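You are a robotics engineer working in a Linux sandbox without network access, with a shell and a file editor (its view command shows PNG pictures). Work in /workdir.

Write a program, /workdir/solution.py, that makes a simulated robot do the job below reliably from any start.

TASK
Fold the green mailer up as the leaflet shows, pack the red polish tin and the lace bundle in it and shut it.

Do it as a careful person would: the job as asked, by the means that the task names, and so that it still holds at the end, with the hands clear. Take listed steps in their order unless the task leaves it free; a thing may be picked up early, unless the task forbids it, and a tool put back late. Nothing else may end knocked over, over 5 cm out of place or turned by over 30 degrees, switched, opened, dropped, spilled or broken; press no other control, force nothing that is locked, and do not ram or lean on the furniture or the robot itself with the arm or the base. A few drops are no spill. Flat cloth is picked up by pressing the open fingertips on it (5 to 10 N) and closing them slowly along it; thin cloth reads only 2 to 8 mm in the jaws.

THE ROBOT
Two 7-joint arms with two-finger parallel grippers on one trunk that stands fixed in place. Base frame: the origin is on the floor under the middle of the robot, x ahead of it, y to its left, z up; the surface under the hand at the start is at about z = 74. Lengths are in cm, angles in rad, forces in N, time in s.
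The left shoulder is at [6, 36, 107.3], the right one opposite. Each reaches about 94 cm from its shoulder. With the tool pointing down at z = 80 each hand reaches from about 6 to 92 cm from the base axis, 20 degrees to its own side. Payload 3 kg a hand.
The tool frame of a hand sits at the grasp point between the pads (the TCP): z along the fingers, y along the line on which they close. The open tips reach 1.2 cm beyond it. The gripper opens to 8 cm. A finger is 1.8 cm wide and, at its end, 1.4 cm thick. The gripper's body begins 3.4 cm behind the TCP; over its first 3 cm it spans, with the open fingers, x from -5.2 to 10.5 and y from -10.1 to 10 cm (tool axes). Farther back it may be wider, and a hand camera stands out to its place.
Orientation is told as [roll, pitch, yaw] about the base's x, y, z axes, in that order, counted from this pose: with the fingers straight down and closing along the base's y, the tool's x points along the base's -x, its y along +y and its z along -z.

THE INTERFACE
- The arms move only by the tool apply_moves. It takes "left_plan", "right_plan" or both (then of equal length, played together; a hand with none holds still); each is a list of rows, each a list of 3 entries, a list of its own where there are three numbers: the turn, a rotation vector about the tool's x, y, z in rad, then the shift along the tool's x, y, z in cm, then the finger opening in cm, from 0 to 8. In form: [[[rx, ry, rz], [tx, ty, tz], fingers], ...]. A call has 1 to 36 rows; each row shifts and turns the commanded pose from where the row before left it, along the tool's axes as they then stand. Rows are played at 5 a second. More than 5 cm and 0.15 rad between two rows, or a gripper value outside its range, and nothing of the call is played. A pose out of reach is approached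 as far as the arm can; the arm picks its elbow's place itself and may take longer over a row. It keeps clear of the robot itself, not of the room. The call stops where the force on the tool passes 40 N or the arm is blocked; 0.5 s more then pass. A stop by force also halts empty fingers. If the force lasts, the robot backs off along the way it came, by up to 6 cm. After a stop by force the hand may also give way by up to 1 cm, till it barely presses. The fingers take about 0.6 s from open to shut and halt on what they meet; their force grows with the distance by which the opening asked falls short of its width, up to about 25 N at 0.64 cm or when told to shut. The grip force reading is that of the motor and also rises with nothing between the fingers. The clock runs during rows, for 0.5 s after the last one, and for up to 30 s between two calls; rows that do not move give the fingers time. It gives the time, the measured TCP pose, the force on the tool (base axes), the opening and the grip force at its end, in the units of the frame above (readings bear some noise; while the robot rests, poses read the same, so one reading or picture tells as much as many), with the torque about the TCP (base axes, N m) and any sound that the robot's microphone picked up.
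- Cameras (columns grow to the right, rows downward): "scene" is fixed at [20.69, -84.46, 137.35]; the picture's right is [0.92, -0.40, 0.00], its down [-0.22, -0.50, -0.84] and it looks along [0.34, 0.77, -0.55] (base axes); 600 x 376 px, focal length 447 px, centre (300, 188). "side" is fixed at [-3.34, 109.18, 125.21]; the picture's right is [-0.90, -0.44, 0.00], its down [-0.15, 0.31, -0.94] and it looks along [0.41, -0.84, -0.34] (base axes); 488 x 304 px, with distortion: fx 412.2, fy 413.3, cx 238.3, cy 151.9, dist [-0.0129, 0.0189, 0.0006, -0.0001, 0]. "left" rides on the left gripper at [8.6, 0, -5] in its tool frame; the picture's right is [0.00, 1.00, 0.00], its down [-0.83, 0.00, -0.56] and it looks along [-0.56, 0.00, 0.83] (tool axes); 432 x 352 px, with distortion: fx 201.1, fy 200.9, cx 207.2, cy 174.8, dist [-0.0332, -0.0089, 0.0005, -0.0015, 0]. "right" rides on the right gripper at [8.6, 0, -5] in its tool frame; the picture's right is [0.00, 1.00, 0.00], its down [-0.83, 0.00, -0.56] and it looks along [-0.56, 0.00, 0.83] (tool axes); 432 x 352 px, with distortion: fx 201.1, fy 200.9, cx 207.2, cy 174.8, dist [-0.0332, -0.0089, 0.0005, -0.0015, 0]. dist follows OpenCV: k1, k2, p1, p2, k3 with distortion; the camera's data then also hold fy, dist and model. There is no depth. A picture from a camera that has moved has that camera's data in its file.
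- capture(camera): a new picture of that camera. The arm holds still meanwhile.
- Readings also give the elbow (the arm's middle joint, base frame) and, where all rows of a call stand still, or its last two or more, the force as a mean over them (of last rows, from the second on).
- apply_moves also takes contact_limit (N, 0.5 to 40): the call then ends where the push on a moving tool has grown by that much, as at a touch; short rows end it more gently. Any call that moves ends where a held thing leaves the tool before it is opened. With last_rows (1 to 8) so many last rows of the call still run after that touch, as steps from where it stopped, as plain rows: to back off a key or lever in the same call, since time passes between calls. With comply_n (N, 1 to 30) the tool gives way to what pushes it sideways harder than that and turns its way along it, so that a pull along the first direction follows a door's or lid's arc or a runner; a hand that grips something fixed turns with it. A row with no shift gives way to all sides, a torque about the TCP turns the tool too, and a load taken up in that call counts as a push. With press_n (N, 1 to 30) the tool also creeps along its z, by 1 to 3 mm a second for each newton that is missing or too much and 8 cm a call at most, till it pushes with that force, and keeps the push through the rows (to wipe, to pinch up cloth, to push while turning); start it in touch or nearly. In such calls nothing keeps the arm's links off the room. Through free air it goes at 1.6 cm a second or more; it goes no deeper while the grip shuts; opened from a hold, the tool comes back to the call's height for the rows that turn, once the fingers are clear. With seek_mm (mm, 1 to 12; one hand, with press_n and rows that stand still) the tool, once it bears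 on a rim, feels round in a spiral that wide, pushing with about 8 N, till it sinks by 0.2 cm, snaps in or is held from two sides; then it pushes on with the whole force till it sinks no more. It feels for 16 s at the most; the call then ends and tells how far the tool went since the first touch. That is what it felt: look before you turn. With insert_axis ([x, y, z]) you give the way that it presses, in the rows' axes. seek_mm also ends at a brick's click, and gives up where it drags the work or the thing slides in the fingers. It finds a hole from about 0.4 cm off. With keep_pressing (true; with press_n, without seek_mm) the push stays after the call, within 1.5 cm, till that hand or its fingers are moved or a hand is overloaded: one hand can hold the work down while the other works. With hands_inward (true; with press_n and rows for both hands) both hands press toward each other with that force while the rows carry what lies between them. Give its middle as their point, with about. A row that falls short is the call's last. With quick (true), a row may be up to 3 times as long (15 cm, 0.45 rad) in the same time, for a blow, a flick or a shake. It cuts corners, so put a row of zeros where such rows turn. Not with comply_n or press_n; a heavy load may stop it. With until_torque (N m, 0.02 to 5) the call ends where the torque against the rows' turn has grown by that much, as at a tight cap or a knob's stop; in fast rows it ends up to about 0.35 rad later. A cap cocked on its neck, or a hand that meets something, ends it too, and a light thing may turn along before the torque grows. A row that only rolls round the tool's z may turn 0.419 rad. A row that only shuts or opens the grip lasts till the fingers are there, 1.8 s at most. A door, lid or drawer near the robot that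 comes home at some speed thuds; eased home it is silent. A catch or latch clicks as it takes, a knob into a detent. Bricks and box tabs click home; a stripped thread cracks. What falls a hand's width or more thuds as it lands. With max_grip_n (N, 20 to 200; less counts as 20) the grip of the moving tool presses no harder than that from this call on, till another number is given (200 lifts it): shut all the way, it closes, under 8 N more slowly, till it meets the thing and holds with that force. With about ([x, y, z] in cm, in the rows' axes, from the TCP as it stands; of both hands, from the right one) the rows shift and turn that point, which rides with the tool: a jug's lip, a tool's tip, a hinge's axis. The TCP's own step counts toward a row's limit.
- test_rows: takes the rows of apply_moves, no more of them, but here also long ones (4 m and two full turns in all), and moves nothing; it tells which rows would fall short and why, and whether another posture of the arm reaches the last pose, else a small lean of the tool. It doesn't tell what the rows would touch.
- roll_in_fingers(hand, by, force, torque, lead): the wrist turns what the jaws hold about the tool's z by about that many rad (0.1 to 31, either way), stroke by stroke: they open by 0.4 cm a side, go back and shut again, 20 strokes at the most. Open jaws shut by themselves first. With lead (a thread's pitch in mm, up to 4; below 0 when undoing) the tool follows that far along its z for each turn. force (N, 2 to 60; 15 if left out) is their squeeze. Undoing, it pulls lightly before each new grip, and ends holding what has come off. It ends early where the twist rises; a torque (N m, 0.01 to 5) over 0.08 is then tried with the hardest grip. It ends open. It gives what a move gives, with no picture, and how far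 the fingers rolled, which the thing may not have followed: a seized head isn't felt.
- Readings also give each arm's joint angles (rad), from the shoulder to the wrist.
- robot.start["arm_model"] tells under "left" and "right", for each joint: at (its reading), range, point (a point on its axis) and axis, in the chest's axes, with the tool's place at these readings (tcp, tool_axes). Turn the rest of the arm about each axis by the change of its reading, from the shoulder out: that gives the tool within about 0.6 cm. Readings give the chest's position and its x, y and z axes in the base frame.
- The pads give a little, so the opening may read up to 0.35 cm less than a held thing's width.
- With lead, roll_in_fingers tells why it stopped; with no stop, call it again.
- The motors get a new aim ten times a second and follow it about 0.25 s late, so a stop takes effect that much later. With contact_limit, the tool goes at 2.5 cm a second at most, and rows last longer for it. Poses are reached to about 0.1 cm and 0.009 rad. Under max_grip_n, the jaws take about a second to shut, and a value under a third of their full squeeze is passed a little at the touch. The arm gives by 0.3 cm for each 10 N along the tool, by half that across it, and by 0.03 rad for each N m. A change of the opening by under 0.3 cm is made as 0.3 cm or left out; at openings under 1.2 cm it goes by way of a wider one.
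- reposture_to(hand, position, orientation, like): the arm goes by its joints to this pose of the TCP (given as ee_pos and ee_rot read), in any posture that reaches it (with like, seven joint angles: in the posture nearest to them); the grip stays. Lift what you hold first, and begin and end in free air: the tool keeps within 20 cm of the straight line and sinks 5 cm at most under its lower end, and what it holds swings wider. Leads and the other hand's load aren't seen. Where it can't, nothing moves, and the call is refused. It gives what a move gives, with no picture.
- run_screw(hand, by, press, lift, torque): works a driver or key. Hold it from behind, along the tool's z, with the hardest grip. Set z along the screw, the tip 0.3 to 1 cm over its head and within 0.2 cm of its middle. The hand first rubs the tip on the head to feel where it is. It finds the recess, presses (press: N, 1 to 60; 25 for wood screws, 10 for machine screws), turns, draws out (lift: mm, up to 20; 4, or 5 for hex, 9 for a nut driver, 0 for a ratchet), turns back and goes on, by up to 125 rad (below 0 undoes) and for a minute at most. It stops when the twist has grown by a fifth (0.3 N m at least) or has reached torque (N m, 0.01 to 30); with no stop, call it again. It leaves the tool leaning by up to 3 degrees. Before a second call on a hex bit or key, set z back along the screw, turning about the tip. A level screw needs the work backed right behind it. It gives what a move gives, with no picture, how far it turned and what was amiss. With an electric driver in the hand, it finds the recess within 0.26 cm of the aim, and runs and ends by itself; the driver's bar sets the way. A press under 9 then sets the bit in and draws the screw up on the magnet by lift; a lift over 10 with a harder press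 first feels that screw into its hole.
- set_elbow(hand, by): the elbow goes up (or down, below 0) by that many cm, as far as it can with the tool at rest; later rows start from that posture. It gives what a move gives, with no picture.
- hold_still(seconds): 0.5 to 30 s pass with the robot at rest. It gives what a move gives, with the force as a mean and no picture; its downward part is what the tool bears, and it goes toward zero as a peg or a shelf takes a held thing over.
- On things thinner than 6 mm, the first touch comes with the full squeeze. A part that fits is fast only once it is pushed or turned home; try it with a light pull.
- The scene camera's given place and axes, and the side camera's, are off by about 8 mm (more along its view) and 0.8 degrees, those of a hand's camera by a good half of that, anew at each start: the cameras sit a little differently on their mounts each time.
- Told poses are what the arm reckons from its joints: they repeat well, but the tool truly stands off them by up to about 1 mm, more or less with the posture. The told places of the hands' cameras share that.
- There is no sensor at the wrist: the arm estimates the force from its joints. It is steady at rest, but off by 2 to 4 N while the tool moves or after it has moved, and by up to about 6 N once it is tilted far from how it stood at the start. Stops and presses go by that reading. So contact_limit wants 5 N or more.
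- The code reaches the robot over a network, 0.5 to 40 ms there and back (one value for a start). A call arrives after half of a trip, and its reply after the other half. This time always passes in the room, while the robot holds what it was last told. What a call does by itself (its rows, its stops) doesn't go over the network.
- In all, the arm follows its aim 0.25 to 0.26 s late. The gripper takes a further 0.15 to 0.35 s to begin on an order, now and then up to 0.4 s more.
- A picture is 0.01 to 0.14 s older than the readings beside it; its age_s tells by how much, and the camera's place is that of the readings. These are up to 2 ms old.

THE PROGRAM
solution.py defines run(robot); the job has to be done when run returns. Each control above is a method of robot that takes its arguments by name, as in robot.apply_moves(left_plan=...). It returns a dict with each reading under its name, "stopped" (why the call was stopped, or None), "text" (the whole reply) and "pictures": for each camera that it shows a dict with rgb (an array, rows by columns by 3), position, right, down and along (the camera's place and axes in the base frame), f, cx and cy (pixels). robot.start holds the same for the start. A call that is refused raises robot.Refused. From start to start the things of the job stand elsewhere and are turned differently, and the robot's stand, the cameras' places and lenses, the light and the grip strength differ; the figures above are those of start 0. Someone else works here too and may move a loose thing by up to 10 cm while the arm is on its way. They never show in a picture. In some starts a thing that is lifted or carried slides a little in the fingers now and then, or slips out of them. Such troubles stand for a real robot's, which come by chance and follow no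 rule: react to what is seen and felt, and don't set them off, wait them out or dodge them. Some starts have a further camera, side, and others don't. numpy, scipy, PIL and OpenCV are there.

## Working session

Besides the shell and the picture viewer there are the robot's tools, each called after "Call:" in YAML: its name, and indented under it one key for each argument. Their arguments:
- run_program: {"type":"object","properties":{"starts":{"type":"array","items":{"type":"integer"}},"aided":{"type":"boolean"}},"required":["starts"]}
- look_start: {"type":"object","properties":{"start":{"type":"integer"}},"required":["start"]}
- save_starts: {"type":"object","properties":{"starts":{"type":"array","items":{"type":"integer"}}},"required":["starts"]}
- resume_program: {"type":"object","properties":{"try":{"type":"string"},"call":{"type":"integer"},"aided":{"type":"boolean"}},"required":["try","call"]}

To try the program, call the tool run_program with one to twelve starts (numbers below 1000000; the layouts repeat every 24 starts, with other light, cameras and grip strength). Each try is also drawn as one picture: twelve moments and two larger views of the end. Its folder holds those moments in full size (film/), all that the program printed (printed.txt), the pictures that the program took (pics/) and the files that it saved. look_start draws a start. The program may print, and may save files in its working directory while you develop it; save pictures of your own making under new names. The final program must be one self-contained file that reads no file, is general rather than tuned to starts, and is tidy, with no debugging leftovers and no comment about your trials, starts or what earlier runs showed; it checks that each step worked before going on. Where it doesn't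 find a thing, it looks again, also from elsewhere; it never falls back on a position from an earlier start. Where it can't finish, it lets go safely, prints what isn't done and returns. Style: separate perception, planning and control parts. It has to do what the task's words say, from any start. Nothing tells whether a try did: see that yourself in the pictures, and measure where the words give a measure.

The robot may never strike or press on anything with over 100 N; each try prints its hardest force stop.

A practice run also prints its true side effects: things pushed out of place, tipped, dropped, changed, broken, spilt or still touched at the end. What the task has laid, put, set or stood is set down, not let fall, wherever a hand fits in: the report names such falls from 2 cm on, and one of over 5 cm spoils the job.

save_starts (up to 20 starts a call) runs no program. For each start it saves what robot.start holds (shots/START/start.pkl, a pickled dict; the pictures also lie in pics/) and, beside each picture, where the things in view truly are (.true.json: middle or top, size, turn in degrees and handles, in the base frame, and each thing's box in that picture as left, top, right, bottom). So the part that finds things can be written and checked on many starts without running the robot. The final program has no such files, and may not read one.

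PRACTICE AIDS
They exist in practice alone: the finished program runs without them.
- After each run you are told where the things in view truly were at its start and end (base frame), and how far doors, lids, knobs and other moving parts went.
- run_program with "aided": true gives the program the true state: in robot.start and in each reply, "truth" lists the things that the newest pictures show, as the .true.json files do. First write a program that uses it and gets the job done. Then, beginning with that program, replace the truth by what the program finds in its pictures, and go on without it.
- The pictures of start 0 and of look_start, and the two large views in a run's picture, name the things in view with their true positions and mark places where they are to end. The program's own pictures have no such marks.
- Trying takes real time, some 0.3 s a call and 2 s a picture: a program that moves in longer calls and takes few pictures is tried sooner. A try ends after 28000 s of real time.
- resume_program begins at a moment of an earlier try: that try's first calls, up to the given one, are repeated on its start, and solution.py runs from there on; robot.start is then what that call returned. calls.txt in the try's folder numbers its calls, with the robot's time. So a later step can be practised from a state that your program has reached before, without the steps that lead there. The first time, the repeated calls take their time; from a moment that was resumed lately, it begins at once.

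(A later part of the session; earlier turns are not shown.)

```bash
cd /workdir && cat src/h_job.py
```

```text
# =============================================================================== control: the job

class Job:
    """The steps of the job. Each takes hold as it needs to, so that it can be tried again."""

    TRIES = 4

    def __init__(self, robot):
        self.hands = Hands(robot)
        self.eyes = Eyes(robot)
        self.planner, self.places = None, {}
        self.holding = {LEFT: None, RIGHT: None}
        self.handle_ways = []
        self.packed, self.trail = [], []

    @property
    def box(self):
        return self.eyes.box

    def angle(self, name):
        return self.eyes.angles[name]

    def steps(self):
        """(what it achieves, how to do it, whether it is done)"""
        steps = [
            ("find the things", self.survey, lambda: self.planner),
            ("break the back crease", self.stroke_back_wall, lambda: self.angle(BACK) > 15),
            ("raise the front wall", self.raise_front_wall, lambda: self.angle(FRONT) > 35),
            ("raise the back wall", self.raise_back_wall, lambda: self.angle(BACK) > 78)]
        for side in (1, -1):
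            steps += [(f"fold the {HAND_ON[side]} ears in", lambda s=side: self.fold_ears(s),
                       lambda s=side: min(self.angle(FRONT_EAR[s]), self.angle(BACK_EAR[s])) > 60),
                      (f"lock the {HAND_ON[side]} wall", lambda s=side: self.fold_side(s),
                       lambda s=side: self.angle(OUTER[s]) > 83)]
        steps += [(f"pack the {name}", lambda n=name: self.pack(n), lambda n=name: n in self.packed)
                  for name in (LACE, TIN)]
        steps += [("fold the tuck flap", self.fold_flap, lambda: self.angle(FLAP) > 35)]
        steps += [(f"fold the {HAND_ON[side]} wing", lambda s=side: self.fold_wing(s),
                   lambda s=side: self.angle(WING[s]) > 86) for side in (1, -1)]
        return steps + [("shut the lid", self.shut_lid, lambda: self.angle(TOP) > 85)]

    def run(self):
        steps = self.steps()
        for i, (goal, action, done) in enumerate(steps):
            if not self.achieve(goal, action, done):
                print("Not done:", ", ".join(step[0] for step in steps[i:]))
                break
        else:
            print("The mailer is folded, packed and shut.")
        self.let_go()

    def achieve(self, goal, action, done):
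        for _ in range(self.TRIES):
            try:
                action()
                if done():
                    return True
                print(f"Trying to {goal}: it did not hold.")
            except Failure as failure:
                print(f"Trying to {goal}: {failure}.")
                self.let_go()
        return False

    # ------------------------------------------------------------------------- looking and holding

    def shoot(self, hand):
        return self.eyes.shoot(hand, self.hands.opening(hand))

    def view(self, hand, pose):
        self.hands.fly(hand, [pose])
        self.hands.move(hand, pose, 4.5)
        return self.shoot(hand)

    def views(self, hand, poses):
        """Pictures from those of some poses that the hand can get to."""
        for pose in poses:
            try:
                yield self.view(hand, pose)
            except Failure:
                self.hands.park(hand)

    def measure(self, *doubtful):
        pictures = [self.shoot(hand) for hand in OTHER]
        self.eyes.track(pictures, doubtful)
        return pictures

    def look(self, hand, *doubtful, ahead=0.0):
        """Measures the mailer with a free hand at its usual place of view, or ahead of that."""
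        self.hands.fly(hand, [viewing(self.box, hand, ahead + 6.0 * (self.angle(BACK) < 60))])
        return self.measure(*doubtful)

    def survey(self):
        eyes, close = self.eyes, []
        self.let_go()
        wide = [picture for hand in OTHER for picture in self.views(hand, overviews(hand)[1::-1])]
        eyes.find_site(wide)
        eyes.find_mailer(wide)
        planner = Planner(self.hands.arm, eyes.site)
        for hand in OTHER:
            self.hands.park(OTHER[hand])
            poses = [pose for pose in calibration_views(self.box, hand) if planner.ease([(hand, [pose])]) > 0.1]
            close += itertools.islice(self.views(hand, poses), 5)
        require(eyes.calibrate(close + wide), "the views of the blank do not agree")
        eyes.find_site(wide)
        for name in (TIN, LACE):
            if not eyes.find(name, wide + close):
                self.search(name)
        planner, place, self.places = Planner(self.hands.arm, eyes.site), self.box, {}
        for stage in STAGES:
            place = self.places[stage] = planner.place(stage, place)
        self.planner = planner

    def release(self, hand):
        """Opens a hand a little, draws it back and parks it."""
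        if self.holding[hand] in WIDTH:
            self.put_back(hand)
        hands, least = self.hands, 6.0 if self.holding[hand] in ("blank", "handle") else 3.0
        self.holding[hand] = None
        if hands.aim[hand].hull()[:, 2].min() < OVERHEAD - 3.0:
            pose = hands.aim[hand].opened(np.clip(hands.opening(hand) + 0.7, least, 8.0))
            hands.play(hand, [pose] * 3 + [pose.backed(4.5)], 1.0)
        hands.park(hand)

    def let_go(self):
        for hand in sorted(OTHER, key=lambda hand: self.holding[hand] is not None):
            self.release(hand)

    def take(self, hand, grip, what, further, opening=4.0):
        """Comes astride a standing panel along the fingers and pinches it, in a posture that suits a further path."""
        hands, (ready, astride) = self.hands, approach(grip, opening)
        hands.fly(hand, [ready, astride], further)
        hands.move(hand, ready)
        hands.move(hand, astride, 1.0)
        hands.pinch(hand, grip, what)

    def bear_on(self, hand, pose, newtons):
        """Holds the flat blank down with the finger tips."""
        self.hands.move(hand, pose.raised(0.8), 1.0)
        self.hands.tare(hand)
        self.hands.move(hand, pose, 0.2)
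        self.hands.press(hand, newtons)
        self.holding[hand] = "base"

    def drag(self, hand, frames):
        """Slides the mailer through some frames by what the hand holds of it."""
        box, grip = self.box, self.hands.aim[hand]
        if frames and box.distance(frames[-1], 25.0) > 1.5:
            path = [box.carried(grip.raised(0.4), frame) for frame in [box] + frames]
            self.hands.move(hand, path + [box.carried(grip, frames[-1])], 1.5, 4.0)
            self.eyes.box = frames[-1]
            self.hands.check_hold(hand, "mailer")

    def drag_to(self, hand, stage):
        self.drag(hand, self.planner.route(self.box, self.places[stage], self.eyes.angles))

    # --------------------------------------------------------------------------- front and back walls

    def hold_handle(self, stage):
        """Has the right hand hold the blank by its right inner wall, at the place for a stage."""
        for _ in range(7):
            if self.holding[RIGHT] == "handle":
                return self.drag_to(RIGHT, stage)
            self.let_go()
            self.look(LEFT if self.box.origin[1] > 0 else RIGHT, INNER[1], INNER[-1])
            way, route = self.planner.next_haul(self.box, self.places[stage], self.eyes.angles, self.handle_ways)
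            self.make_room(stage, route, way)
            self.handle_ways.append(way)
            last = way[:3] == HOLDS[0] and route[-1].distance(self.places[stage]) < 0.1
            further = [HandleFold(frame, *way[1:]).grip for frame in route]
            self.take_handle(further + last * front_work(self.places["front"])[0][1], *way)
            self.handle_ways.remove(way)
            self.drag(way[0], route)
            if last:
                self.holding[RIGHT] = "handle"
        raise Failure("the blank did not get to its place")

    def take_handle(self, further, hand, side, *cameras):
        hands, holder = self.hands, OTHER[hand]
        fold = HandleFold(self.box, side, *cameras)
        hands.park(hand)
        hands.fly(holder, [fold.holder], afresh=True)
        hands.fly(hand, [fold.start, fold.grip], further)
        hands.move(hand, fold.start.raised(12.0))
        for _ in range(3):
            hands.move(holder, fold.holder.raised(2.5))
            seen = self.box
            self.measure()
            require(self.box.distance(seen) < 3.0, "the blank has been moved")
            fold = HandleFold(self.box, side, *cameras)
            if self.box.distance(seen) < 0.5:
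                break
        self.bear_on(holder, fold.holder, 14.0)
        self.measure()
        fold = HandleFold(self.box, side, *cameras)
        if panel_faces(self.eyes.angles)[INNER[side]][1, :, 2].max() < 1.3:
            self.lift_edge(hand, fold)
        else:
            hands.move(hand, fold.hook[0])
            hands.move(hand, fold.hook[1:], 0.6)
        hands.move(hand, fold.close, 0.7)
        hands.pinch(hand, fold.grip, INNER[side])
        self.holding[hand] = "blank"
        self.eyes.expect({OUTER[side]: 5, RIDGE[side]: 18, INNER[side]: 30})
        hands.move(holder, hands.aim[holder].backed(5.0))
        self.release(holder)

    def lift_edge(self, hand, fold):
        """The first stroke finds the edge and leaves it ajar; the second gets the pad under it."""
        hands = self.hands
        hands.move(hand, fold.start, 1.5)
        hands.tare(hand)
        hands.move(hand, [fold.at(0.9, 0.3), fold.at(0.9, -0.28), fold.at(0.9, -0.28)], 0.15)
        table = fold.cut.felt(hands.measured(hand), 8.0)[1]
        for floor, push in ((table - 0.08, 0.4), (table - 0.18, 0.5), (table - 0.22, 0.9)):
            hands.move(hand, [fold.at(0.9, floor), fold.at(-push, floor)], 0.2)
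            hands.move(hand, [fold.at(-push - 0.05, 0.6), fold.at(-push - 0.2, 1.5)], 0.4)
            edge = fold.cut.felt(hands.measured(hand), 8.0)[0] - fold.EDGE
            caught = edge > -push - 0.08 or abs(self.box.rot[:, 1] @ hands.force(hand)) > 3.0
            hands.move(hand, [fold.at(edge + 0.8 if caught else 0.9, up) for up in (1.5, floor)], 0.5)
            if caught:
                break
        hands.press(OTHER[hand], 20.0)
        hands.move(hand, fold.at(edge - 0.18, floor), 0.2)
        hands.move(hand, [pose.shifted(edge * fold.cut.box.rot @ fold.cut.out) for pose in fold.rise], 0.5)

    def stroke_back_wall(self):
        """Tilts the blank so that a pad gets under the tuck flap, and swings lid and back wall up once."""
        hands = self.hands
        self.hold_handle("stroke")
        self.look(LEFT)
        fold, grip = BackFold(self.box), hands.aim[RIGHT]
        hands.fly(LEFT, [fold.start] + fold.stroke)
        hands.move(LEFT, [fold.start.raised(3.0), fold.start], 2.5)
        hands.tare(RIGHT)
        hands.move(RIGHT, fold.tilt(grip), 0.7, 2.0)
        hands.move(LEFT, fold.stroke[0], 0.7)
        hands.move(RIGHT, grip, 0.4, 1.5)
        hands.press(RIGHT, 15.0, 2.0)
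        hands.move(LEFT, fold.stroke[1:], 1.5)
        hands.move(LEFT, fold.unhook, 2.0)
        hands.move(RIGHT, grip)
        hands.bearing[RIGHT] = 0.0
        self.eyes.expect({BACK: 33})
        self.look(LEFT, BACK)

    def raise_front_wall(self):
        hands = self.hands
        self.hold_handle("front")
        self.look(LEFT)
        fold, grip = FrontFold(self.box), hands.aim[RIGHT]
        hands.fly(LEFT, fold.path(), [FrontFold(self.places["back"]).at(60)])
        hands.move(RIGHT, [fold.tilt(grip, deg) for deg in range(6, fold.TILT + 1, 6)], 1.0, 3.0)
        try:
            hands.move(LEFT, fold.approach[0])
            hands.move(LEFT, fold.approach[1], 1.0)
            hands.pinch(LEFT, fold.catch, FRONT)
        except Failure:
            self.release(LEFT)
            hands.move(RIGHT, [fold.tilt(grip, deg) for deg in range(fold.TILT, -1, -6)], 1.0, 3.0)
            raise
        hands.move(RIGHT, fold.retreat(hands.aim[RIGHT]), 2.0)
        self.holding = {LEFT: FRONT, RIGHT: None}
        hands.move(LEFT, fold.lower, 1.0)
        hands.move(LEFT, fold.fold + fold.fold[-2::-1] + [fold.at(60)])
        self.eyes.expect({FRONT: 57, OUTER[-1]: 2, RIDGE[-1]: 11, INNER[-1]: 23})
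        self.drag_to(LEFT, "back")
        free = hands.aim[LEFT].opened(4.0)
        hands.move(LEFT, [free] * 3 + [free.backed(5.0)])
        self.holding[LEFT] = None
        self.look(LEFT, FRONT)

    def raise_back_wall(self):
        """Presses the back wall far over, so that it springs back to upright."""
        hands = self.hands
        self.look(LEFT, BACK)
        holder = BackFold(self.box).holder
        hands.fly(RIGHT, [holder])
        hands.move(RIGHT, holder.raised(5.0))
        self.bear_on(RIGHT, holder, 16.0)
        self.eyes.expect({OUTER[-1]: 0, RIDGE[-1]: 0, INNER[-1]: 0})
        self.measure()
        fold = BackFold(self.box)
        begin = self.angle(BACK) + 0.7 * self.angle(TOP) - 13.0
        path, swing, slide = fold.path(begin), fold.swing(begin), fold.slide()
        hands.fly(LEFT, path)
        hands.move(LEFT, path[0])
        hands.tare(LEFT)
        self.eyes.expect({BACK: 90})
        hands.move(LEFT, swing, 2.0)
        hands.move(LEFT, slide, 1.2)
        for deg in (*range(144, 160, 5), *range(162, 185, 2)):
            if hands.play(LEFT, fold.push(fold.PRESS, deg), 0.25) or np.linalg.norm(hands.force(LEFT)) > 34.0:
                break
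            if fold.angle_felt(hands.measured(LEFT)) > 160.0:
                break
        hands.move(LEFT, [fold.push(fold.PRESS, back) for back in range(deg - 8, 132, -8)] + slide[-1:], 0.7)
        hands.move(LEFT, slide[::-1] + [fold.push(fold.LEVER - 1.8, deg) for deg in range(126, 66, -6)]
                   + [fold.push(fold.LEVER + 3.0, 70)])
        hands.move(RIGHT, hands.aim[RIGHT].backed(8.0), 2.0)
        self.release(RIGHT)
        self.eyes.expect({BACK_EAR[1]: -25, BACK_EAR[-1]: -25, RIDGE[-1]: 6, INNER[-1]: 8})
        self.look(LEFT, BACK)

    # ------------------------------------------------------------------------------------ side walls

    def hold_front(self, hand, stage):
        """Has a hand hold the front wall upright, at the place for a stage."""
        hands = self.hands
        if self.holding[hand] != FRONT:
            self.let_go()
            self.look(hand, FRONT)
            if stage in HAND_ON:
                self.make_room(stage)
            deg = min(self.angle(FRONT), 90.0)
            upright = [front_grip(self.box, hand, at) for at in np.linspace(deg, 90.0, 5)]
            self.take(hand, upright[0], FRONT, upright + [front_grip(self.places[stage], hand)])
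            self.holding[hand] = FRONT
            hands.move(hand, upright)
            self.eyes.expect({FRONT: 90})
        self.drag_to(hand, stage)

    def fold_ears(self, side):
        hands, hand = self.hands, HAND_ON[side]
        self.hold_front(OTHER[hand], side)
        self.look(hand, FRONT_EAR[side], ahead=9.0)
        if self.angle(BACK_EAR[side]) < 40:
            self.sweep(hand, *back_ear_hook(self.box, side, self.angle(BACK_EAR[side])))
            self.eyes.expect({BACK_EAR[side]: 55})
        self.sweep(hand, *ear_sweep(self.box, side, False))
        self.sweep(hand, *ear_sweep(self.box, side, True))
        self.eyes.expect({FRONT_EAR[side]: 82, BACK_EAR[side]: 80})
        self.look(hand, BACK, FRONT_EAR[side], BACK_EAR[side], ahead=9.0)

    def sweep(self, hand, way_in, way_out):
        self.hands.fly(hand, way_in)
        self.hands.move(hand, way_in[0])
        self.hands.move(hand, way_in[1], 1.5)
        self.hands.move(hand, way_in[2:], 0.8)
        self.hands.move(hand, way_out, 1.2)

    def right_back_wall(self, hand):
        """The side walls lock only with the back wall upright, and pass the lid only if it doesn't lean forward."""
        for harder in (0.0, 1.5, 3.0):
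            lid, nudge = self.angle(BACK) + 0.5 * self.angle(TOP), lid_nudge(self.box, SIDE_OF[hand])
            astride = nudge(panel_faces(self.eyes.angles)[FLAP][..., 0].mean() + 4.0)
            if lid > 92.0 or self.angle(BACK) < 86.5 - harder:
                goal = nudge(15.2 + harder if lid > 92.0 else 5.0 - harder)
                self.hands.fly(hand, [astride, goal])
                self.hands.move(hand, [astride, goal, nudge(10.0)], 1.0)
                self.eyes.expect({BACK: 88})
                self.look(hand, BACK)

    def look_at_side(self, hand):
        """A side wall stays upright only when it is locked, and then hides its other parts."""
        side = SIDE_OF[hand]
        pictures = self.look(hand, OUTER[side])
        if self.angle(OUTER[side]) > 75.0:
            self.eyes.angles.update({crease[side]: 90.0 for crease in (RIDGE, INNER, FRONT_EAR, BACK_EAR)})
        else:
            if self.angle(RIDGE[side]) > 80.0:
                self.eyes.expect({RIDGE[side]: 18, INNER[side]: 75})
            self.eyes.track(pictures, (OUTER[side], RIDGE[side], INNER[side]))

    def fold_side(self, side):
        hands, hand, holder = self.hands, HAND_ON[side], HAND_ON[-side]
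        creases = OUTER[side], RIDGE[side], INNER[side]
        self.hold_front(holder, side)
        self.look_at_side(hand)
        self.right_back_wall(hand)
        fold = SideFold(self.box, side)
        wall, ridge, inner = (self.angle(crease) for crease in creases)
        if ridge + inner > 70.0:
            scoop = fold.scoop(wall)
            hands.fly(hand, scoop + fold.roll)
            hands.move(hand, scoop[0])
            hands.move(hand, scoop[1:], 0.7)
        else:
            if wall < 15.0:
                self.take_side(hand, fold)
            else:
                self.take(hand, fold.pinch(0.2, wall + ridge + inner, wall, ridge), INNER[side], fold.path())
            self.eyes.expect(dict(zip(creases, (22, 10, 35))))
            hands.move(hand, fold.lift(wall * (wall >= 15.0)), 1.5)
            hands.check_hold(hand, INNER[side])
            hands.move(hand, fold.bend + fold.straddle, 0.6)
        self.eyes.expect(dict(zip(creases, (30, 18, 75))))
        hands.move(hand, [pose for pose in fold.roll for _ in range(3)], 0.4)
        self.lock_side(hand, fold.clamp)
        self.eyes.expect({name: 90 for name in (*creases, BACK)})
        self.look_at_side(hand)

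    def take_side(self, hand, fold):
        """Tilts the box so that a pad gets under its flat side, pinches the inner wall and creases it."""
        hands, side, holder = self.hands, SIDE_OF[hand], OTHER[hand]
        grip = hands.aim[holder]
        hands.fly(hand, fold.path())
        hands.move(hand, [fold.hook[0].raised(3.0), fold.hook[0]], 2.5)
        pivot, tilt = (SIDE_EDGE, 8.0) if side > 0 else (BASE_Y + AXIS, 11.0)
        hands.move(holder, self.box.tilted(grip, 90 * side, -pivot, tilt), 1.0, 3.0)
        hands.move(hand, fold.hook[1], 1.0)
        hands.move(holder, grip, 1.0, 3.0)
        hands.move(hand, fold.close, 1.0)
        hands.pinch(hand, fold.grip, INNER[side])
        hands.move(hand, fold.crease, 1.0)

    def lock_side(self, hand, clamp):
        """Squeezes the rolled wall flat and presses it down with the palm until its tabs click."""
        hands = self.hands
        hands.clicked = False
        for _ in range(4):
            hands.move(hand, [clamp.opened(1.5)] + [clamp.opened(0.0)] * 6, 0.3)
            require(hands.opening(hand) > 2.5 * CARD, "the wall did not roll over")
            hands.move(hand, [clamp] * 5)
            hands.tare(hand)
            hands.bear_down(hand, clamp, 30.0, until_click=True)
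            if hands.clicked:
                break
            hands.play(hand, [hands.aim[hand].opened(2.0)] * 3)
            hands.move(hand, clamp.opened(2.0), 0.3)
        hands.play(hand, [hands.aim[hand].opened(3.0)] * 4)
        hands.bear_down(hand, clamp, 26.0)
        hands.move(hand, hands.aim[hand].raised(6.0), 1.0)

    # ------------------------------------------------------------------------------------ loose things

    def make_room(self, stage, route=(), way=None):
        """Sets the tin and the lace bundle aside if they lie in the way of a route, this stage or a later one."""
        stages = list(self.places)
        ahead = {later: self.places[later] for later in stages[stages.index(stage):-1]}
        busy = self.planner.busy_points([self.box, *route], ahead, self.eyes.angles, way)
        for name in (LACE, TIN):
            if np.linalg.norm(busy - self.eyes.things[name].origin[:2], axis=1).min() < RADIUS[name] + 2.5:
                self.set_aside(name, busy, self.places["packing"])

    def obstacles(self, name):
        """Points of the mailer and of the other loose thing, which a hand must not meet as it takes a thing."""
        rings = [place.world([(*polar((0, 0), RADIUS[other], deg), 2.0) for deg in range(0, 360, 30)])
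                 for other, place in self.eyes.things.items() if other != name and other not in self.packed]
        return np.vstack([footprint(self.box, self.eyes.angles, 8)] + rings)

    def set_aside(self, name, busy, box):
        """Moves a loose thing clear of some points, to where it can be packed into a box at this place."""
        things, obstacles = self.eyes.things, self.obstacles(name)
        spot = self.planner.parking(name, things[name], np.vstack([busy, obstacles[:, :2]]), box, obstacles)
        hand = self.pick(name, lambda hand, grip: parking_way(spot, grip), False)
        self.carry(hand, parking_way(spot, self.hands.aim[hand])[:-1])
        self.set_down(hand, self.hands.aim[hand].raised(0.1 - CARRIED), 1.5)
        things[name] = Frame(*spot[:2], things[name].heading)
        self.find(name, hand)
        self.hands.park(hand)

    def find(self, name, hand):
        """Measures a loose thing with a hand's camera; if it isn't there, looks for it from several places."""
        if not self.eyes.find(name, [self.shoot(hand)]):
            self.search(name)

    def search(self, name):
        self.let_go()
        for hand in sorted(OTHER, key=lambda hand: (hand == LEFT) != (name == TIN)):
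            self.hands.park(OTHER[hand])
            if any(self.eyes.find(name, [picture]) for picture in self.views(hand, overviews(hand))):
                return
        raise Failure(f"the {name} is nowhere to be seen")

    def pick(self, name, way, packing):
        """Grips a loose thing where it is seen at the last moment, with a hand that can take it along a way."""
        hands, things = self.hands, self.eyes.things
        for _ in range(5):
            place = things[name]
            _, hand, style = self.planner.transfer(name, place, way, packing, self.obstacles(name))
            require(hand, f"neither hand can move the {name}")
            grip = grasp(name, place, *style)
            hands.park(OTHER[hand])
            hands.fly(hand, [grip.raised(9.0), grip] + way(hand, grip))
            for height, step, leeway in ((9.0, 4.0, 2.5), (3.0, 2.0, 1.0), (3.0, 2.0, 0.5), (0.0, 0.5, 0.6)):
                stopped = hands.play(hand, grip.raised(height), step, **({} if height else {"contact_limit": 10.0}))
                seen = not stopped and self.eyes.find(name, [self.shoot(hand)])
                if stopped or (height and not seen) or things[name].distance(place, 3.0) > leeway:
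                    break
                place, grip = things[name], grasp(name, things[name], *style)
            else:
                hands.move(hand, [grip] + [grip.opened(0.0)] * 3, max_grip_n=20.0)
                self.holding[hand], self.trail = name, [hands.aim[hand]]
                if self.has_thing(hand):
                    return hand
                self.holding[hand] = None
                hands.set_fingers(hand, grip.opening, max_grip_n=200.0)
            hands.rise(hand)
            self.find(name, hand)
        raise Failure(f"the {name} could not be gripped")

    def has_thing(self, hand):
        return abs(self.hands.opening(hand) - WIDTH[self.holding[hand]]) < 0.8

    def carry(self, hand, path):
        for pose in path:
            why = self.hands.play(hand, pose.opened(0.0), 2.0, 6.0, despite_loss=False)
            require(self.has_thing(hand), f"the {self.holding[hand]} slipped out of the fingers")
            require(not why, f"the {hand} hand was stopped: {why}")
            self.trail.append(self.hands.aim[hand])

    def set_down(self, hand, pose, leeway):
        """Lowers what the hand holds until it touches, and lets go if that is near enough to a pose."""
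        hands, name = self.hands, self.holding[hand]
        hands.play(hand, pose.opened(0.0), 0.4, contact_limit=12.0)
        require(hands.aim[hand].p[2] - pose.p[2] < leeway, f"the {name} met something on its way down")
        free = hands.aim[hand].opened(WIDTH[name] + 0.7)
        hands.play(hand, [free] * 4 + [free.raised(8.0)], 1.0, max_grip_n=200.0)
        self.holding[hand] = None

    def put_back(self, hand):
        """Returns a loose thing along the way that it came."""
        if self.has_thing(hand):
            self.hands.play(hand, self.trail[:0:-1], 2.0, 6.0)
            self.set_down(hand, self.trail[0].raised(0.1), np.inf)
        self.hands.play(hand, [self.hands.aim[hand]], max_grip_n=200.0)

    def look_inside(self):
        """How many things lie in the box, and on which side of it."""
        self.let_go()
        picture = self.view(LEFT, inside_view(self.box))
        self.eyes.track([picture, self.shoot(RIGHT)])
        return self.eyes.contents(picture)

    def get_at(self, name, way):
        """Sees to it that a hand can take a thing along a way: draws the box back from it, or moves it a little."""
        place = self.eyes.things[name]
        if self.planner.transfer(name, place, way, True, self.obstacles(name))[0] > 0.1:
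            return
        if crowds(self.box, place.origin):
            self.places["packing"] = self.planner.place("packing", self.box, [place.origin])
            self.hold_front(LEFT if self.box.local(place.origin)[1] < 0.0 else RIGHT, "packing")
            self.look_inside()
        if self.planner.transfer(name, place, way, True, self.obstacles(name))[0] < 0.1:
            self.set_aside(name, surroundings(self.box)[:, :2], self.box)

    def pack(self, name):
        if self.holding[LEFT] == FRONT:
            self.drag_to(LEFT, "packing")
        count, taken = self.look_inside()
        if count <= len(self.packed):
            offset = OFFSET[name]

            def way(hand, grip):
                return packing_way(self.box, name, -taken or SIDE_OF[hand], grip, offset)

            self.get_at(name, way)
            hand = self.pick(name, way, True)
            grip = self.hands.aim[hand]
            self.carry(hand, way(hand, grip)[:-3])
            here = self.hands.aim[hand]
            held = self.eyes.find(name, [self.shoot(hand)], here.p[2] - grip.p[2], remember=False)
            if held:
                offset = np.clip((here.p - held.origin) @ here.rot[:, 0], offset - 1.0, offset + 1.0)
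            self.carry(hand, way(hand, grip)[-3:-2])
            self.measure()
            self.carry(hand, way(hand, grip)[-3:-1])
            self.set_down(hand, way(hand, grip)[-1], 0.7)
            count, _ = self.look_inside()
        if count > len(self.packed):
            self.packed.append(name)

    # --------------------------------------------------------------------------------------------- lid

    def hold_side(self, hand):
        if self.holding[hand] != "side":
            self.let_go()
            self.look(hand)
            self.take(hand, side_grip(self.box, hand), "side wall", [side_grip(self.places["closing"], hand)], 3.5)
            self.holding[hand] = "side"
        self.drag_to(hand, "closing")

    def fold_flap(self):
        hands = self.hands
        self.hold_side(RIGHT)
        self.look(LEFT, FLAP)
        begin = self.angle(FLAP)
        grip = flap_grip(self.box, self.angle(BACK) - 90.0 + self.angle(TOP), begin)
        fold = [flap_grip(self.box, 0.0, deg) for deg in np.arange(108.0, begin, -8.0)[::-1]]
        self.take(LEFT, grip, FLAP, fold)
        self.eyes.expect({FLAP: 50})
        hands.move(LEFT, fold, 1.0, 8.0)
        hands.move(LEFT, fold[:-9:-1])
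        free = hands.aim[LEFT].opened(4.0)
        hands.move(LEFT, [free] * 3 + [free.backed(9.0)])
        self.look(LEFT, FLAP)

    def fold_wing(self, side):
        hands, hand = self.hands, HAND_ON[side]
        self.hold_side(OTHER[hand])
        self.look(hand, WING[side])
        push, straddle, squeeze = wing_fold(self.box, side)
        hands.fly(hand, push + straddle + squeeze)
        hands.move(hand, push[0])
        self.eyes.expect({WING[side]: 95})
        hands.move(hand, push[1:] + straddle, 0.7)
        hands.move(hand, [pose for pose in squeeze for _ in range(3)], 0.5)
        hands.move(hand, squeeze[-2::-1] + straddle[-1:], 0.7)
        hands.move(hand, straddle[-1].backed(6.0))
        self.look(hand, WING[side])

    def shut_lid(self):
        hands = self.hands
        self.let_go()
        self.look(LEFT, TOP)
        steer, lower = lid_tuck(self.box)
        hands.fly(LEFT, steer + lower)
        hands.move(LEFT, steer[0])
        hands.tare(LEFT)
        self.eyes.expect({TOP: 90, FLAP: 90, WING[1]: 90, WING[-1]: 90})
        hands.move(LEFT, [pose for pose in steer[1:] for _ in range(2)], 0.6)
        hands.move(LEFT, lower, 0.4)
        hands.bear_down(LEFT, lower[-1], 18.0)
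        hands.move(LEFT, hands.aim[LEFT].raised(1.5), 0.3)
        self.look(LEFT, TOP)


def run(robot):
    Job(robot).run()
```

```bash
cd /workdir && sed -n '1,400p' runs/090_start43/log.txt | cut -c1-220 | tail -120
```

```text
== 0 find the things t0 peak0
  cal True 12 [-0.02 -0.07] 0.0
  site [ 27.  -71.5] [97.  64.5] (70.0,-41.9,-19) (45.0,7.0,32) (45.0,7.0,32) (45.0,7.0,32) (53.0,8.0,2) (53.0,8.0,7) (53.0,8.0,7) (53.0,11.0,2)
== 51 break the back crease t66 peak3
  56 see 0.02,-0.11,0.1 w0.01  |  | (45.0,-11.1,121) 
   ! 72 stopped in row 7 (left hand): the held thing left the tool; the commanded pose is now the measured one
Trying to break the back crease: the tin slipped out of the fingers.
== 77 break the back crease t109 peak5
  82 see 0.00,-0.15,0.2 w0.01  |  | (45.0,-11.1,121) 
  116 see 0.10,-0.21,-0.2 w0.00  |  | (45.0,-11.1,121)  L[-1  2  1]/8.01 R[0 0 0]/5.60
  121 see 0.04,-0.20,-0.0 w0.00  |  | (45.0,-11.0,121)  L[0 2 1]/8.01 R[-1  1 13]/5.60
   ! 131 stopped in row 4 (right hand): the force on the tool passed its limit at 40 N (the readings are from after the
   ! 141 left hand out of reach, approached as far as the arm can
     at [ 51.48 -11.48 100.78] z [-0.3   0.49 -0.82] x [0.85 0.53 0.  ] goal [ 51.58 -11.53 105.88] q [ 0.61  1.18  0.91  0.49 -0.84  2.25 -1.6 ] other [ 48.54 -35.9  112.54] row 5 (row 5: the arm is stretched; short by 
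     T left hand would fall short: row 1 (row 1: the arm is stretched; short by 3.5 cm and 0.0 rad; no clear posture reaches the last pose from here; it does with the tool turned by [-0.157, -0.454, -0.209] rad about the
  146 see 0.07,0.07,0.1 w0.01  |  | (39.8,7.4,32) 
  155 see 0.00,-0.10,0.4 w0.00  | riw=16 rwt=6 row=7 | (39.8,7.4,32)  L[1 0 1]/5.60 R[ 1  0 -2]/8.01
  161 see -0.06,-0.15,0.0 w0.00  |  | (39.8,7.4,32)  L[ 1  1 12]/5.60 R[ 1  0 -2]/8.01
  173 see 0.13,-0.04,0.1 w0.00  | riw=32 rwt=15 | (45.3,6.8,32)  R[1 0 0]/0.28
  190 see 0.08,0.08,0.0 w0.01  | riw=37 rwt=10 bw=34 | (45.3,6.8,32)  R[1 1 0]/0.28
== 190 raise the front wall t291 peak25
  193 see 0.11,0.06,0.1 w0.01  |  | (45.3,6.8,32)  R[1 0 0]/0.28
  208 see 0.14,-0.01,-0.2 w0.01  | riw=27 rwt=6 row=2 | (45.4,6.9,32)  R[3 1 1]/4.96
== 208 raise the back wall t331 peak4
  211 see 0.16,-0.01,-0.2 w0.00  |  | (45.4,6.9,32)  R[3 1 1]/4.96
  221 see 0.15,-0.05,0.1 w0.00  | riw=1 rwt=-1 fw=53 | (45.3,7.1,32)  R[-5 -1 15]/6.94
  247 see 0.02,-0.06,0.0 w0.01 rbe+6 | lbe=-34 bw=92 fw=50 rbe=-34 | (45.3,6.9,32) 
== 247 fold the left ears in t400 peak28
  252 see 0.12,0.04,-0.0 w0.00  | rwt=2 riw=9 | (45.3,6.9,32) 
   ! 257 stopped in row 5 (right hand): the force on the tool passed its limit at 40 N (the readings are from after the
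Trying to fold the left ears in: the right hand was stopped: stopped in row 5 (right hand): the force on the tool passed its limit at 40 N (the readings are from after the stop); the commanded pose is now the measured on
== 261 fold the left ears in t424 peak2
  266 see 0.12,0.02,-0.1 w0.00  |  | (45.3,6.9,32) 
   ! 271 stopped in row 5 (right hand): the force on the tool passed its limit at 54 N (the readings are from after the
Trying to fold the left ears in: the right hand was stopped: stopped in row 5 (right hand): the force on the tool passed its limit at 54 N (the readings are from after the stop); the commanded pose is now the measured on
== 275 fold the left ears in t447 peak3
  280 see 0.10,0.01,-0.1 w0.00  |  | (45.3,6.9,32) 
   ! 285 stopped in row 5 (right hand): the force on the tool passed its limit at 75 N (the readings are from after the
Trying to fold the left ears in: the right hand was stopped: stopped in row 5 (right hand): the force on the tool passed its limit at 75 N (the readings are from after the stop); the commanded pose is now the measured on
== 289 fold the left ears in t470 peak3
  294 see 0.10,-0.01,-0.1 w0.00  |  | (45.3,6.9,32) 
   ! 299 stopped in row 5 (right hand): the force on the tool passed its limit at 40 N (the readings are from after the
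Trying to fold the left ears in: the right hand was stopped: stopped in row 5 (right hand): the force on the tool passed its limit at 40 N (the readings are from after the stop); the commanded pose is now the measured on
Not done: fold the left ears in, lock the left wall, fold the right ears in, lock the right wall, pack the lace bundle, pack the tin, fold the tuck flap, fold the left wing, fold the right wing, shut the lid
end 305 t495 peak4
```

```bash
cd /workdir && cat src/e_fold.py src/b_model.py
```

```text
# ============================================================================ planning: folds

class Section:
    """A plane across a crease, in which the fingers close. Its points are (out, up).

    At roll 0 the fingers point against up; roll tips the tool outward, pitch toward its camera.
    """

    def __init__(self, box, origin, out, up, camera):
        self.box, self.origin, self.out, self.up = box, np.array(origin, float), np.array(out), np.array(up)
        self.axis = np.cross(self.up, self.out)
        x = self.axis * np.sign(self.axis @ camera)
        self.rot = np.c_[x, np.cross(x, self.up), -self.up]
        self.outer = np.sign(self.rot[:, 1] @ self.out)

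    @classmethod
    def level(cls, box, heading, offset, along, camera):
        """Across a crease on the table that lies at offset toward heading; along goes to the left."""
        return cls(box, yaw(heading) @ (offset, along, 0.0), toward(heading), (0, 0, 1), toward(camera))

    def far(self, point, roll, opening=8.0, reach=TIP, pitch=0.0):
        """The outer pad, at reach along the finger, on the point."""
        rot = spin(self.axis, roll) @ self.rot @ spin((0, 1, 0), -pitch)
        return self.box.pose(self.origin + point[0] * self.out + point[1] * self.up, rot, opening,
                             (0.0, self.outer * opening / 2.0, reach))

    def near(self, point, roll, opening, pitch=0.0):
        """The end of the inner pad on the point."""
        return self.far(polar(point, opening, -roll), roll, opening, TIP, pitch)

    def span(self, near, far, pitch=0.0):
        """The end of each pad on its point."""
        gap = (far[0] - near[0], near[1] - far[1])
        return self.far(far, bearing(gap), np.hypot(*gap), TIP, pitch)

    def pinch(self, point, deg, opening=0.0, pitch=0.0):
        """The TCP on a point of a panel that stands at this angle."""
        return self.far(point, 90.0 - deg, 0.0, 0.0, pitch).opened(opening)

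    def felt(self, pose, opening):
        """The point at which the outer pad of a hand pose ends."""
        offset = self.box.local(pose.p + pose.rot @ (0.0, self.outer * opening / 2.0, TIP)) - self.origin
        return offset @ self.out, offset @ self.up


def arc(radius, deg):
    """A point of a panel that is folded up about a crease on the table."""
    return polar((0.0, AXIS), radius, deg)


def skin(radius, deg, crease=(0.0, 0.0), gap=0.0):
    """A point on the outer face of a panel that is folded inward from upright."""
    return polar(polar(crease, radius, 90.0 + deg), AXIS + gap, deg)


def resting_on(box, point, camera, opening, leaning):
    """The open finger tips on a flat panel, the tool leaning toward a heading."""
    rot = lean(leaning, 15.0) @ down(camera)
    return box.pose((*point, CARD + 0.88 * sin(15.0)), rot, opening)


class HandleFold:
    """Lifts an inner wall off the table by the friction of a pad on its edge; it then serves as a handle."""

    EDGE, ROLL = SIDE_EDGE - INNER_Y, 2.6

    def __init__(self, box, side, camera=180, holder_camera=-90):
        self.cut = cut = Section.level(box, 90 * side, INNER_Y, 0.0, camera)
        self.holder = resting_on(box, (0.0, -side * (3.0 if holder_camera < 0 else 6.0)),
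                                 holder_camera * side, 5.6, -90 * side)
        self.start = self.at(0.9, 1.0)
        self.rise = [self.at(-0.18 - up * up / 22.0, up, 3.0 * up) for up in (0.5, 1.0, 1.5, 2.0, 2.5, 3.0)]
        self.rise.append(cut.far((4.6, 3.8), 20))
        self.hook = [cut.far(point, 25) for point in ((7.5, 6.0), (7.5, 0.75), (5.45, 0.75), *(
            arc(5.45, deg) for deg in (16, 26, 36)))]
        self.close = [cut.far((3.8, 4.5), 28), cut.far(arc(5.7, 55), 35)
                      ] + [cut.far(arc(4.6, 55), 35, opening, 0.0) for opening in (8, 6.5, 5, 3.5, 2)]
        self.grip = cut.pinch(polar((0.0, 0.75), 4.3, 55), 55)

    def at(self, beyond, up, roll=0.0):
        """The outer pad this far beyond the edge."""
        return self.cut.far((self.EDGE + beyond, up), self.ROLL + roll)


class BackFold:
    """Folds the back wall by the lid, which the left hand takes from behind."""

    LEVER, PRESS = FLAP_EDGE - BASE_X, 5.7      # from the back crease to the flap's end and to where it is pressed

    def __init__(self, box):
        self.box, self.cut = box, Section.level(box, 0, BASE_X, -1.5, 90)
        hook = [self.cut.far(arc(self.LEVER - 0.1, deg), 25, 8.0, -0.3) for deg in range(5, 66, 6)]
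        self.start = self.cut.far((self.LEVER + 2.0, 2.1), 25, 8.0, -0.3)
        self.stroke = hook + [self.cut.far(arc(self.LEVER - 1.5, deg), 90 - deg) for deg in (71, 77, 83, 89)]
        self.unhook = self.stroke[:4:-1] + [self.cut.far(arc(self.LEVER + 2.0, 28), 25, 8.0, -0.3)]
        self.holder = resting_on(box, (0.0, -18.6), -90, 7.0, -90)

    def tilt(self, grip):
        return self.box.tilted(grip, 0, -FRONT_EDGE, 5.5)

    def push(self, radius, deg):
        """The shut fingers on the outside of the back wall and the lid."""
        point = polar(arc(radius, deg), AXIS, deg - 90.0)
        return self.cut.far(point, np.clip(160.0 - deg, 0.0, 28.0), -2.0 * FINGER).opened(0.0)

    def swing(self, begin):
        return [self.push(self.LEVER - 1.3 - min(deg, 90) / 180.0, deg) for deg in (*np.arange(begin, 130, 6), 132)]

    def slide(self):
        return [self.push(radius, 132) for radius in (self.LEVER - 1.8, 17.0, 12.0, 8.0, self.PRESS)]

    def path(self, begin):
        return [self.push(self.LEVER + 2.0, begin)] + self.swing(begin) + self.slide() + [self.push(self.PRESS, 175)]

    def angle_felt(self, pose):
        out, up = self.cut.felt(pose, -2.0 * FINGER)
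        return bearing((out, up - AXIS)) % 360.0 + 1.7


class FrontFold:
    """Takes the front wall while the blank is tilted about the back crease, and folds it up."""

    TILT = 36

    def __init__(self, box):
        self.box, self.cut = box, Section.level(box, 180, BASE_X, -5.5, 90)
        self.catch = self.at(14, self.TILT)
        self.approach = [self.catch.opened(5.0).backed(6.0), self.catch.opened(5.0)]
        self.lower = [self.at(14 + 1.25 * (self.TILT - tilt), tilt) for tilt in range(self.TILT - 6, -1, -6)]
        self.fold = [self.at(deg) for deg in (68, 76, 84, 92, 100, 108, 115)]

    def at(self, deg, tilt=0.0):
        return self.tilt(self.cut.pinch(arc(4.35, deg), deg), tilt)

    def tilt(self, pose, deg):
        return self.box.tilted(pose, 180, -BASE_X, deg)

    def path(self):
        return self.approach + self.lower + self.fold

    def retreat(self, grip):
        """The way by which the right hand leaves the tilted handle."""
        free = grip.opened(5.0)
        return [free] * 3 + [free.backed(3.5), free.backed(3.5).shifted(self.box.rot @ (-1.5, -7.0, 5.0))]


def front_grip(box, hand, deg=90.0):
    """A pinch on the front wall near the hand's own end of it."""
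    side = SIDE_OF[hand]
    return Section.level(box, 180, BASE_X, -7.0 * side, 90 * side).pinch(arc(4.35, deg), deg, pitch=12.0)


def side_grip(box, hand):
    """A pinch on the finished side wall, leaning away from the lid."""
    return box.pose((-3.6, EAR_Y * SIDE_OF[hand], 5.2), lean(180, 25) @ down(180), 0.0, (0.0, 0.0, 0.0))


def lid_nudge(box, side):
    """The open fingers astride the top of the upright lid, by the X of the far pad. The back wall follows the lid."""
    cut = Section.level(box, 0, 0.0, 4.0 * side, 90 * side)
    return lambda x: cut.far((x, 21.0), 0.0)


def back_ear_hook(box, side, ear=-25.0):
    """The first fold of a back ear from this angle, with the hand leaning clear of the lid and its wing."""
    path, behind = [], max(8.7, 7.5 - 5.2 * sin(ear))
    for x, y, z, opening, tilt in ((behind, 18.0, 7.2, 8, 9), (behind, 13.2, 3.8, 8, 9), (6.0, 13.1, 3.8, 8, 4),
                                   (3.6, 12.6, 3.8, 6, 0), (2.3, 11.0, 3.8, 4, 0), (2.0, 9.5, 3.8, 3, 0)):
        rot = lean(180, tilt) @ lean(90 * side, 56) @ down(-90 * side)
        path.append(box.pose((x, side * y, z), rot, opening, pad(rot, opening, 0)))
    return path, [path[-1].backed(8.0).raised(2.0)]


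def ear_sweep(box, side, back):
    """One finger sweeps an ear far into the box, so that it springs back to square. The way in and out."""
    rot, end = lean(180, 33 if back else 0) @ down(180), 1 if back else -1

    def finger(x, y):
        opening = np.clip(20.0 - 2.0 * y, 0.0, 8.0)
        return box.pose((end * x, side * y, 3.8 if back else 3.3), rot, opening,
                        pad(rot, opening + FINGER, -90 * side))

    way = [(2.4, 15.5)] if back else [(8.8, 13.3), (5.5, 13.6), (3.4, 12.8), (2.5, 11.0)]
    path = [finger(*point) for point in way + [(2.45, 10.0), (2.5, 7.6), (3.5, 6.3)]]
    return [path[0].backed(6.0)] + path, [path[-2], path[-3], finger(2.4, 12.0), finger(2.4, 12.0).backed(6.0)]


class SideFold:
    """Raises an outer wall, rolls the inner wall over the ears and presses its tabs home."""

    WALL, RIDGE_WIDTH, GRIP = TOP_Y - BASE_Y, INNER_Y - TOP_Y, 5.1

    def __init__(self, box, side):
        self.cut = cut = Section.level(box, 90 * side, BASE_Y, side, 180)
        self.hook = [cut.far((15.0, 1.6), 38), cut.far((11.0, 1.6), 38)]
        tip = polar((6.9, 0.7), self.GRIP - TIP, 53)
        self.close = [cut.far((10.2, 2.5), 37, 6.5)] + [cut.far(tip, 35, opening) for opening in (4.5, 3.0, 1.5)]
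        self.grip = self.pinch(0.0, 55, 3)
        self.crease = [self.pinch(0.0, 64, 2), self.pinch(0.2, 73, 1)
                       ] + [self.pinch(1.0, deg, 0, 17) for deg in (82, 90, 98, 106)]
        held = polar(arc(self.WALL + self.RIDGE_WIDTH, 87), self.GRIP - 0.2 - TIP, 112)
        self.bend = [cut.far(held, -22, opening) for opening in (1.5, 3.0, 5.0)]
        self.bend += [cut.far((-1.0, 9.5), 5, 5.0), cut.far((-1.3, 8.6), 24, 5.0)]
        self.bend += [cut.far((-1.7, 8.1), 38, opening) for opening in (5, 4, 3, 2, 1, 0, 0, 0)]
        self.bend += [cut.near((-1.1, 7.95), 22, 0.0)]
        self.straddle = [cut.near((-0.4, 7.85), 8, opening) for opening in (0, 2, 4, 6, 7.5, 7.5, 7.5)]
        self.straddle += [cut.span((near, 7.8), far) for near, far in (
            (-0.5, (5.8, 3.7)), (-0.8, (4.4, 3.8)), (-1.3, (3.0, 4.5)), (-1.8, (1.6, 5.15)), (-2.1, (0.7, 5.25)))]
        self.roll = [cut.span(self.face(deg, radius, ridge), (out, up)) for deg, radius, ridge, out, up in (
            (90, 2.8, 22, 0.4, 5.3), (110, 3.3, 24, 0.3, 5.0), (130, 3.8, 26, 0.25, 4.5),
            (145, 4.2, 30, 0.2, 3.5), (158, 4.3, 40, 0.2, 2.95), (168, 4.1, 50, 0.2, 2.85))]
        self.clamp = cut.near((-0.8, 2.6), 0, 0.92)

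    def pinch(self, deeper, deg, wall, ridge=20):
        """A pinch on the inner wall as it points at deg."""
        crease = polar(arc(self.WALL, wall), self.RIDGE_WIDTH, wall + ridge)
        return self.cut.pinch(polar(crease, self.GRIP - deeper, deg), deg)

    def face(self, deg, radius, ridge):
        """A point on the outside of the inner wall, rolled by deg over the upright outer wall."""
        return skin(radius, deg, polar(arc(self.WALL, 90), self.RIDGE_WIDTH, 90 + ridge))

    def lift(self, begin):
        """The pinch swings the outer wall up from an angle."""
        return [self.pinch(0.2, deg, wall, ridge) for wall, deg, ridge in (
            (0, 92, 15), (0, 80, 12), (15, 82, 8), (30, 86, 6), (45, 91, 5), (60, 97, 4), (75, 104, 4), (87, 112, 4)
        ) if wall >= min(begin, 87)]

    def scoop(self, begin):
        """The open fingers lift the outer wall from an angle, its inner wall being folded over already."""
        path = [self.cut.far(arc(5.4, deg), 38) for deg in np.linspace(np.clip(begin - 12, 14, 60), 85, 8)]
        return [path[0].backed(5.0)] + path

    def path(self):
        return self.hook + self.close + self.crease + self.lift(0) + self.bend + self.straddle + self.roll


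def flap_grip(box, lid, deg):
    """The left hand's pinch on the end of the tuck flap, from the side."""
    cut = Section(box, (BASE_X, 7.4, RIM), (1, 0, 0), (0, 0, 1), (0, -1, 0))
    return cut.pinch(polar(polar((0, 0), LID, 90 + lid), 4.4, 90 + lid + deg), 90 + lid + deg, pitch=-76.0)


def wing_fold(box, side):
    """Pushes a wing in from behind, straddles wing and lid, and squeezes the wing flat on the lid."""
    cut, pitch = Section(box, (BASE_X, WING_Y * side, 12.6), (1, 0, 0), (0, side, 0), (0, 0, 1)), 15.0
    push = [cut.near((3.0, 4.0), 40, 0.0, pitch)] + [
        cut.near(skin(radius, deg, (-give, 0.0)), roll, 0.0, pitch) for deg, radius, give, roll in (
            (0, 4.0, 0.0, 40), (20, 3.8, 0.3, 40), (40, 3.4, 0.5, 35), (60, 2.8, 0.4, 22), (78, 2.3, 0.2, 8))]
    touch = skin(2.3, 80)
    straddle = [cut.near(touch, 6, min(opening, 5.0), pitch) for opening in np.arange(0.5, 6.1, 0.5)
                ] + [cut.span(touch, (2.0, -1.0), pitch), cut.span(skin(2.5, 88), (0.9, -1.4), pitch)]
    squeeze = [cut.span(skin(radius, deg), (0.2, up), pitch) for deg, radius, up in (
        (100, 2.7, -1.6), (115, 2.9, -2.0), (130, 3.1, -2.5), (145, 3.2, -2.9), (160, 3.2, -3.1))
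    ] + [cut.far((AXIS, -3.2), 0, opening, TIP, pitch) for opening in (0.9, 0.5)]
    return push, straddle, squeeze


def lid_tuck(box):
    """One finger steers the flap behind the front wall while the other brings the lid down."""
    cut = Section(box, (BASE_X, 0.0, RIM), (1, 0, 0), (0, 0, 1), (0, 1, 0))
    steer = [cut.span(skin(on_flap, lid + flap, polar((0, 0), LID, 90 + lid)), skin(LID - on_lid, lid, gap=gap))
             for lid, flap, on_flap, on_lid, gap in (
                 (0, 48, 4.0, -0.3, 1.0), (0, 56, 4.0, 0.0, 1.0), (8, 70, 4.1, 1.3, 0.7), (16, 82, 4.2, 3.0, 0.4),
                 (26, 91, 4.2, 4.8, 0.2), (38, 99, 4.2, 6.0, 0.0), (48, 107, 4.2, 6.0, 0.0),
                 (56, 114, 4.2, 6.0, 0.0), (62, 114, 4.1, 6.0, 0.0), (68, 107, 3.6, 6.0, 0.0))]
    lower = [cut.far(skin(5.0, 68), -10, opening) for opening in (7.0, 7.5, 8.0, 8.0)
             ] + [cut.far(skin(5.0, lid), roll) for lid, roll in ((72, -8), (77, -5), (82, -2), (87, 0), (90, 0))]
    return [steer[0].backed(4.0)] + steer, lower


# ========================================================================= the mailer's shape

CARD = 0.3                                          # thickness; the creases lie in its middle
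AXIS = CARD / 2.0
FRONT_EDGE, BASE_X, LID_X, FLAP_X, FLAP_EDGE = 11.9, 5.65, 11.95, 22.92, 28.5
WING_Y, EAR_Y, BASE_Y, TOP_Y, INNER_Y, SIDE_EDGE = 8.72, 9.49, 9.83, 16.12, 16.8, 22.8
RIM = LID_X - BASE_X + AXIS                         # height of the lid's crease on the folded box
LID = FLAP_X - LID_X
FRONT, BACK, TOP, FLAP = "front wall", "back wall", "lid", "tuck flap"
FRONT_EAR, BACK_EAR, OUTER, RIDGE, INNER, WING = (
    {1: "left " + name, -1: "right " + name}
    for name in ("front ear", "back ear", "outer wall", "wall top", "inner wall", "lid wing"))


def rectangle(x0, x1, y0, y1):
    return [(x0, y0), (x1, y0), (x1, y1), (x0, y1)]


def blank_panels():
    """name: (parent, a point on the crease, heading away from it, convex outline), parents first."""
    flap = [(FLAP_X, 8.25), (26.6, 8.25), (27.8, 7.8), (FLAP_EDGE + 0.05, 6.6)]
    ear = [(0.3, 0.0), (0.3, 4.8), (0.7, 5.2), (4.5, 5.2), (5.85, 2.7), (6.05, 0.0)]
    wing = [(12.1, WING_Y), (12.65, 10.3), (13.7, 11.6), (15.2, 12.9), (17.0, 14.05), (20.35, 14.05), (22.2, WING_Y)]
    inner = [(-5.35, INNER_Y), (5.35, INNER_Y), (5.02, SIDE_EDGE + 0.15), (-5.02, SIDE_EDGE + 0.15)]
    panels = {
        "base": (None, (0.0, 0.0), 0, rectangle(-BASE_X, BASE_X, -BASE_Y, BASE_Y)),
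        FRONT: ("base", (-BASE_X, 0.0), 180, rectangle(-FRONT_EDGE, -BASE_X, -EAR_Y, EAR_Y)),
        BACK: ("base", (BASE_X, 0.0), 0, rectangle(BASE_X, LID_X, -EAR_Y, EAR_Y)),
        TOP: (BACK, (LID_X, 0.0), 0, rectangle(LID_X, FLAP_X, -WING_Y, WING_Y)),
        FLAP: (TOP, (FLAP_X, 0.0), 0, flap + [(x, -y) for x, y in flap[::-1]])}
    for side in (1, -1):
        for name, parent, crease, outline in (
                (FRONT_EAR, FRONT, EAR_Y, [(-BASE_X - x, EAR_Y + y) for x, y in ear]),
                (BACK_EAR, BACK, EAR_Y, [(BASE_X + x, EAR_Y + y) for x, y in ear]),
                (OUTER, "base", BASE_Y, rectangle(-5.7, 5.7, BASE_Y, TOP_Y)),
                (RIDGE, OUTER[side], TOP_Y, rectangle(-5.35, 5.35, TOP_Y, INNER_Y)),
                (INNER, RIDGE[side], INNER_Y, inner),
                (WING, TOP, WING_Y, wing)):
            panels[name[side]] = (parent, (0.0, side * crease), 90 * side, [(x, side * y) for x, y in outline])
    return panels


PANELS = blank_panels()


def panel_faces(angles):
    """name: the corners of the panel's inner and outer face in the mailer's frame, folded by these angles."""
    moves, faces = {None: (np.eye(3), np.zeros(3))}, {}
    for name, (parent, crease, heading, outline) in PANELS.items():
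        rot, shift = moves[parent]
        turn, pivot = lean(heading, -angles.get(name, 0.0)), np.array([*crease, AXIS])
        moves[name] = rot @ turn, shift + rot @ (pivot - turn @ pivot)
        corners = np.array([[(x, y, z) for x, y in outline] for z in (CARD, 0.0)])
        faces[name] = corners @ moves[name][0].T + moves[name][1]
    return faces
```

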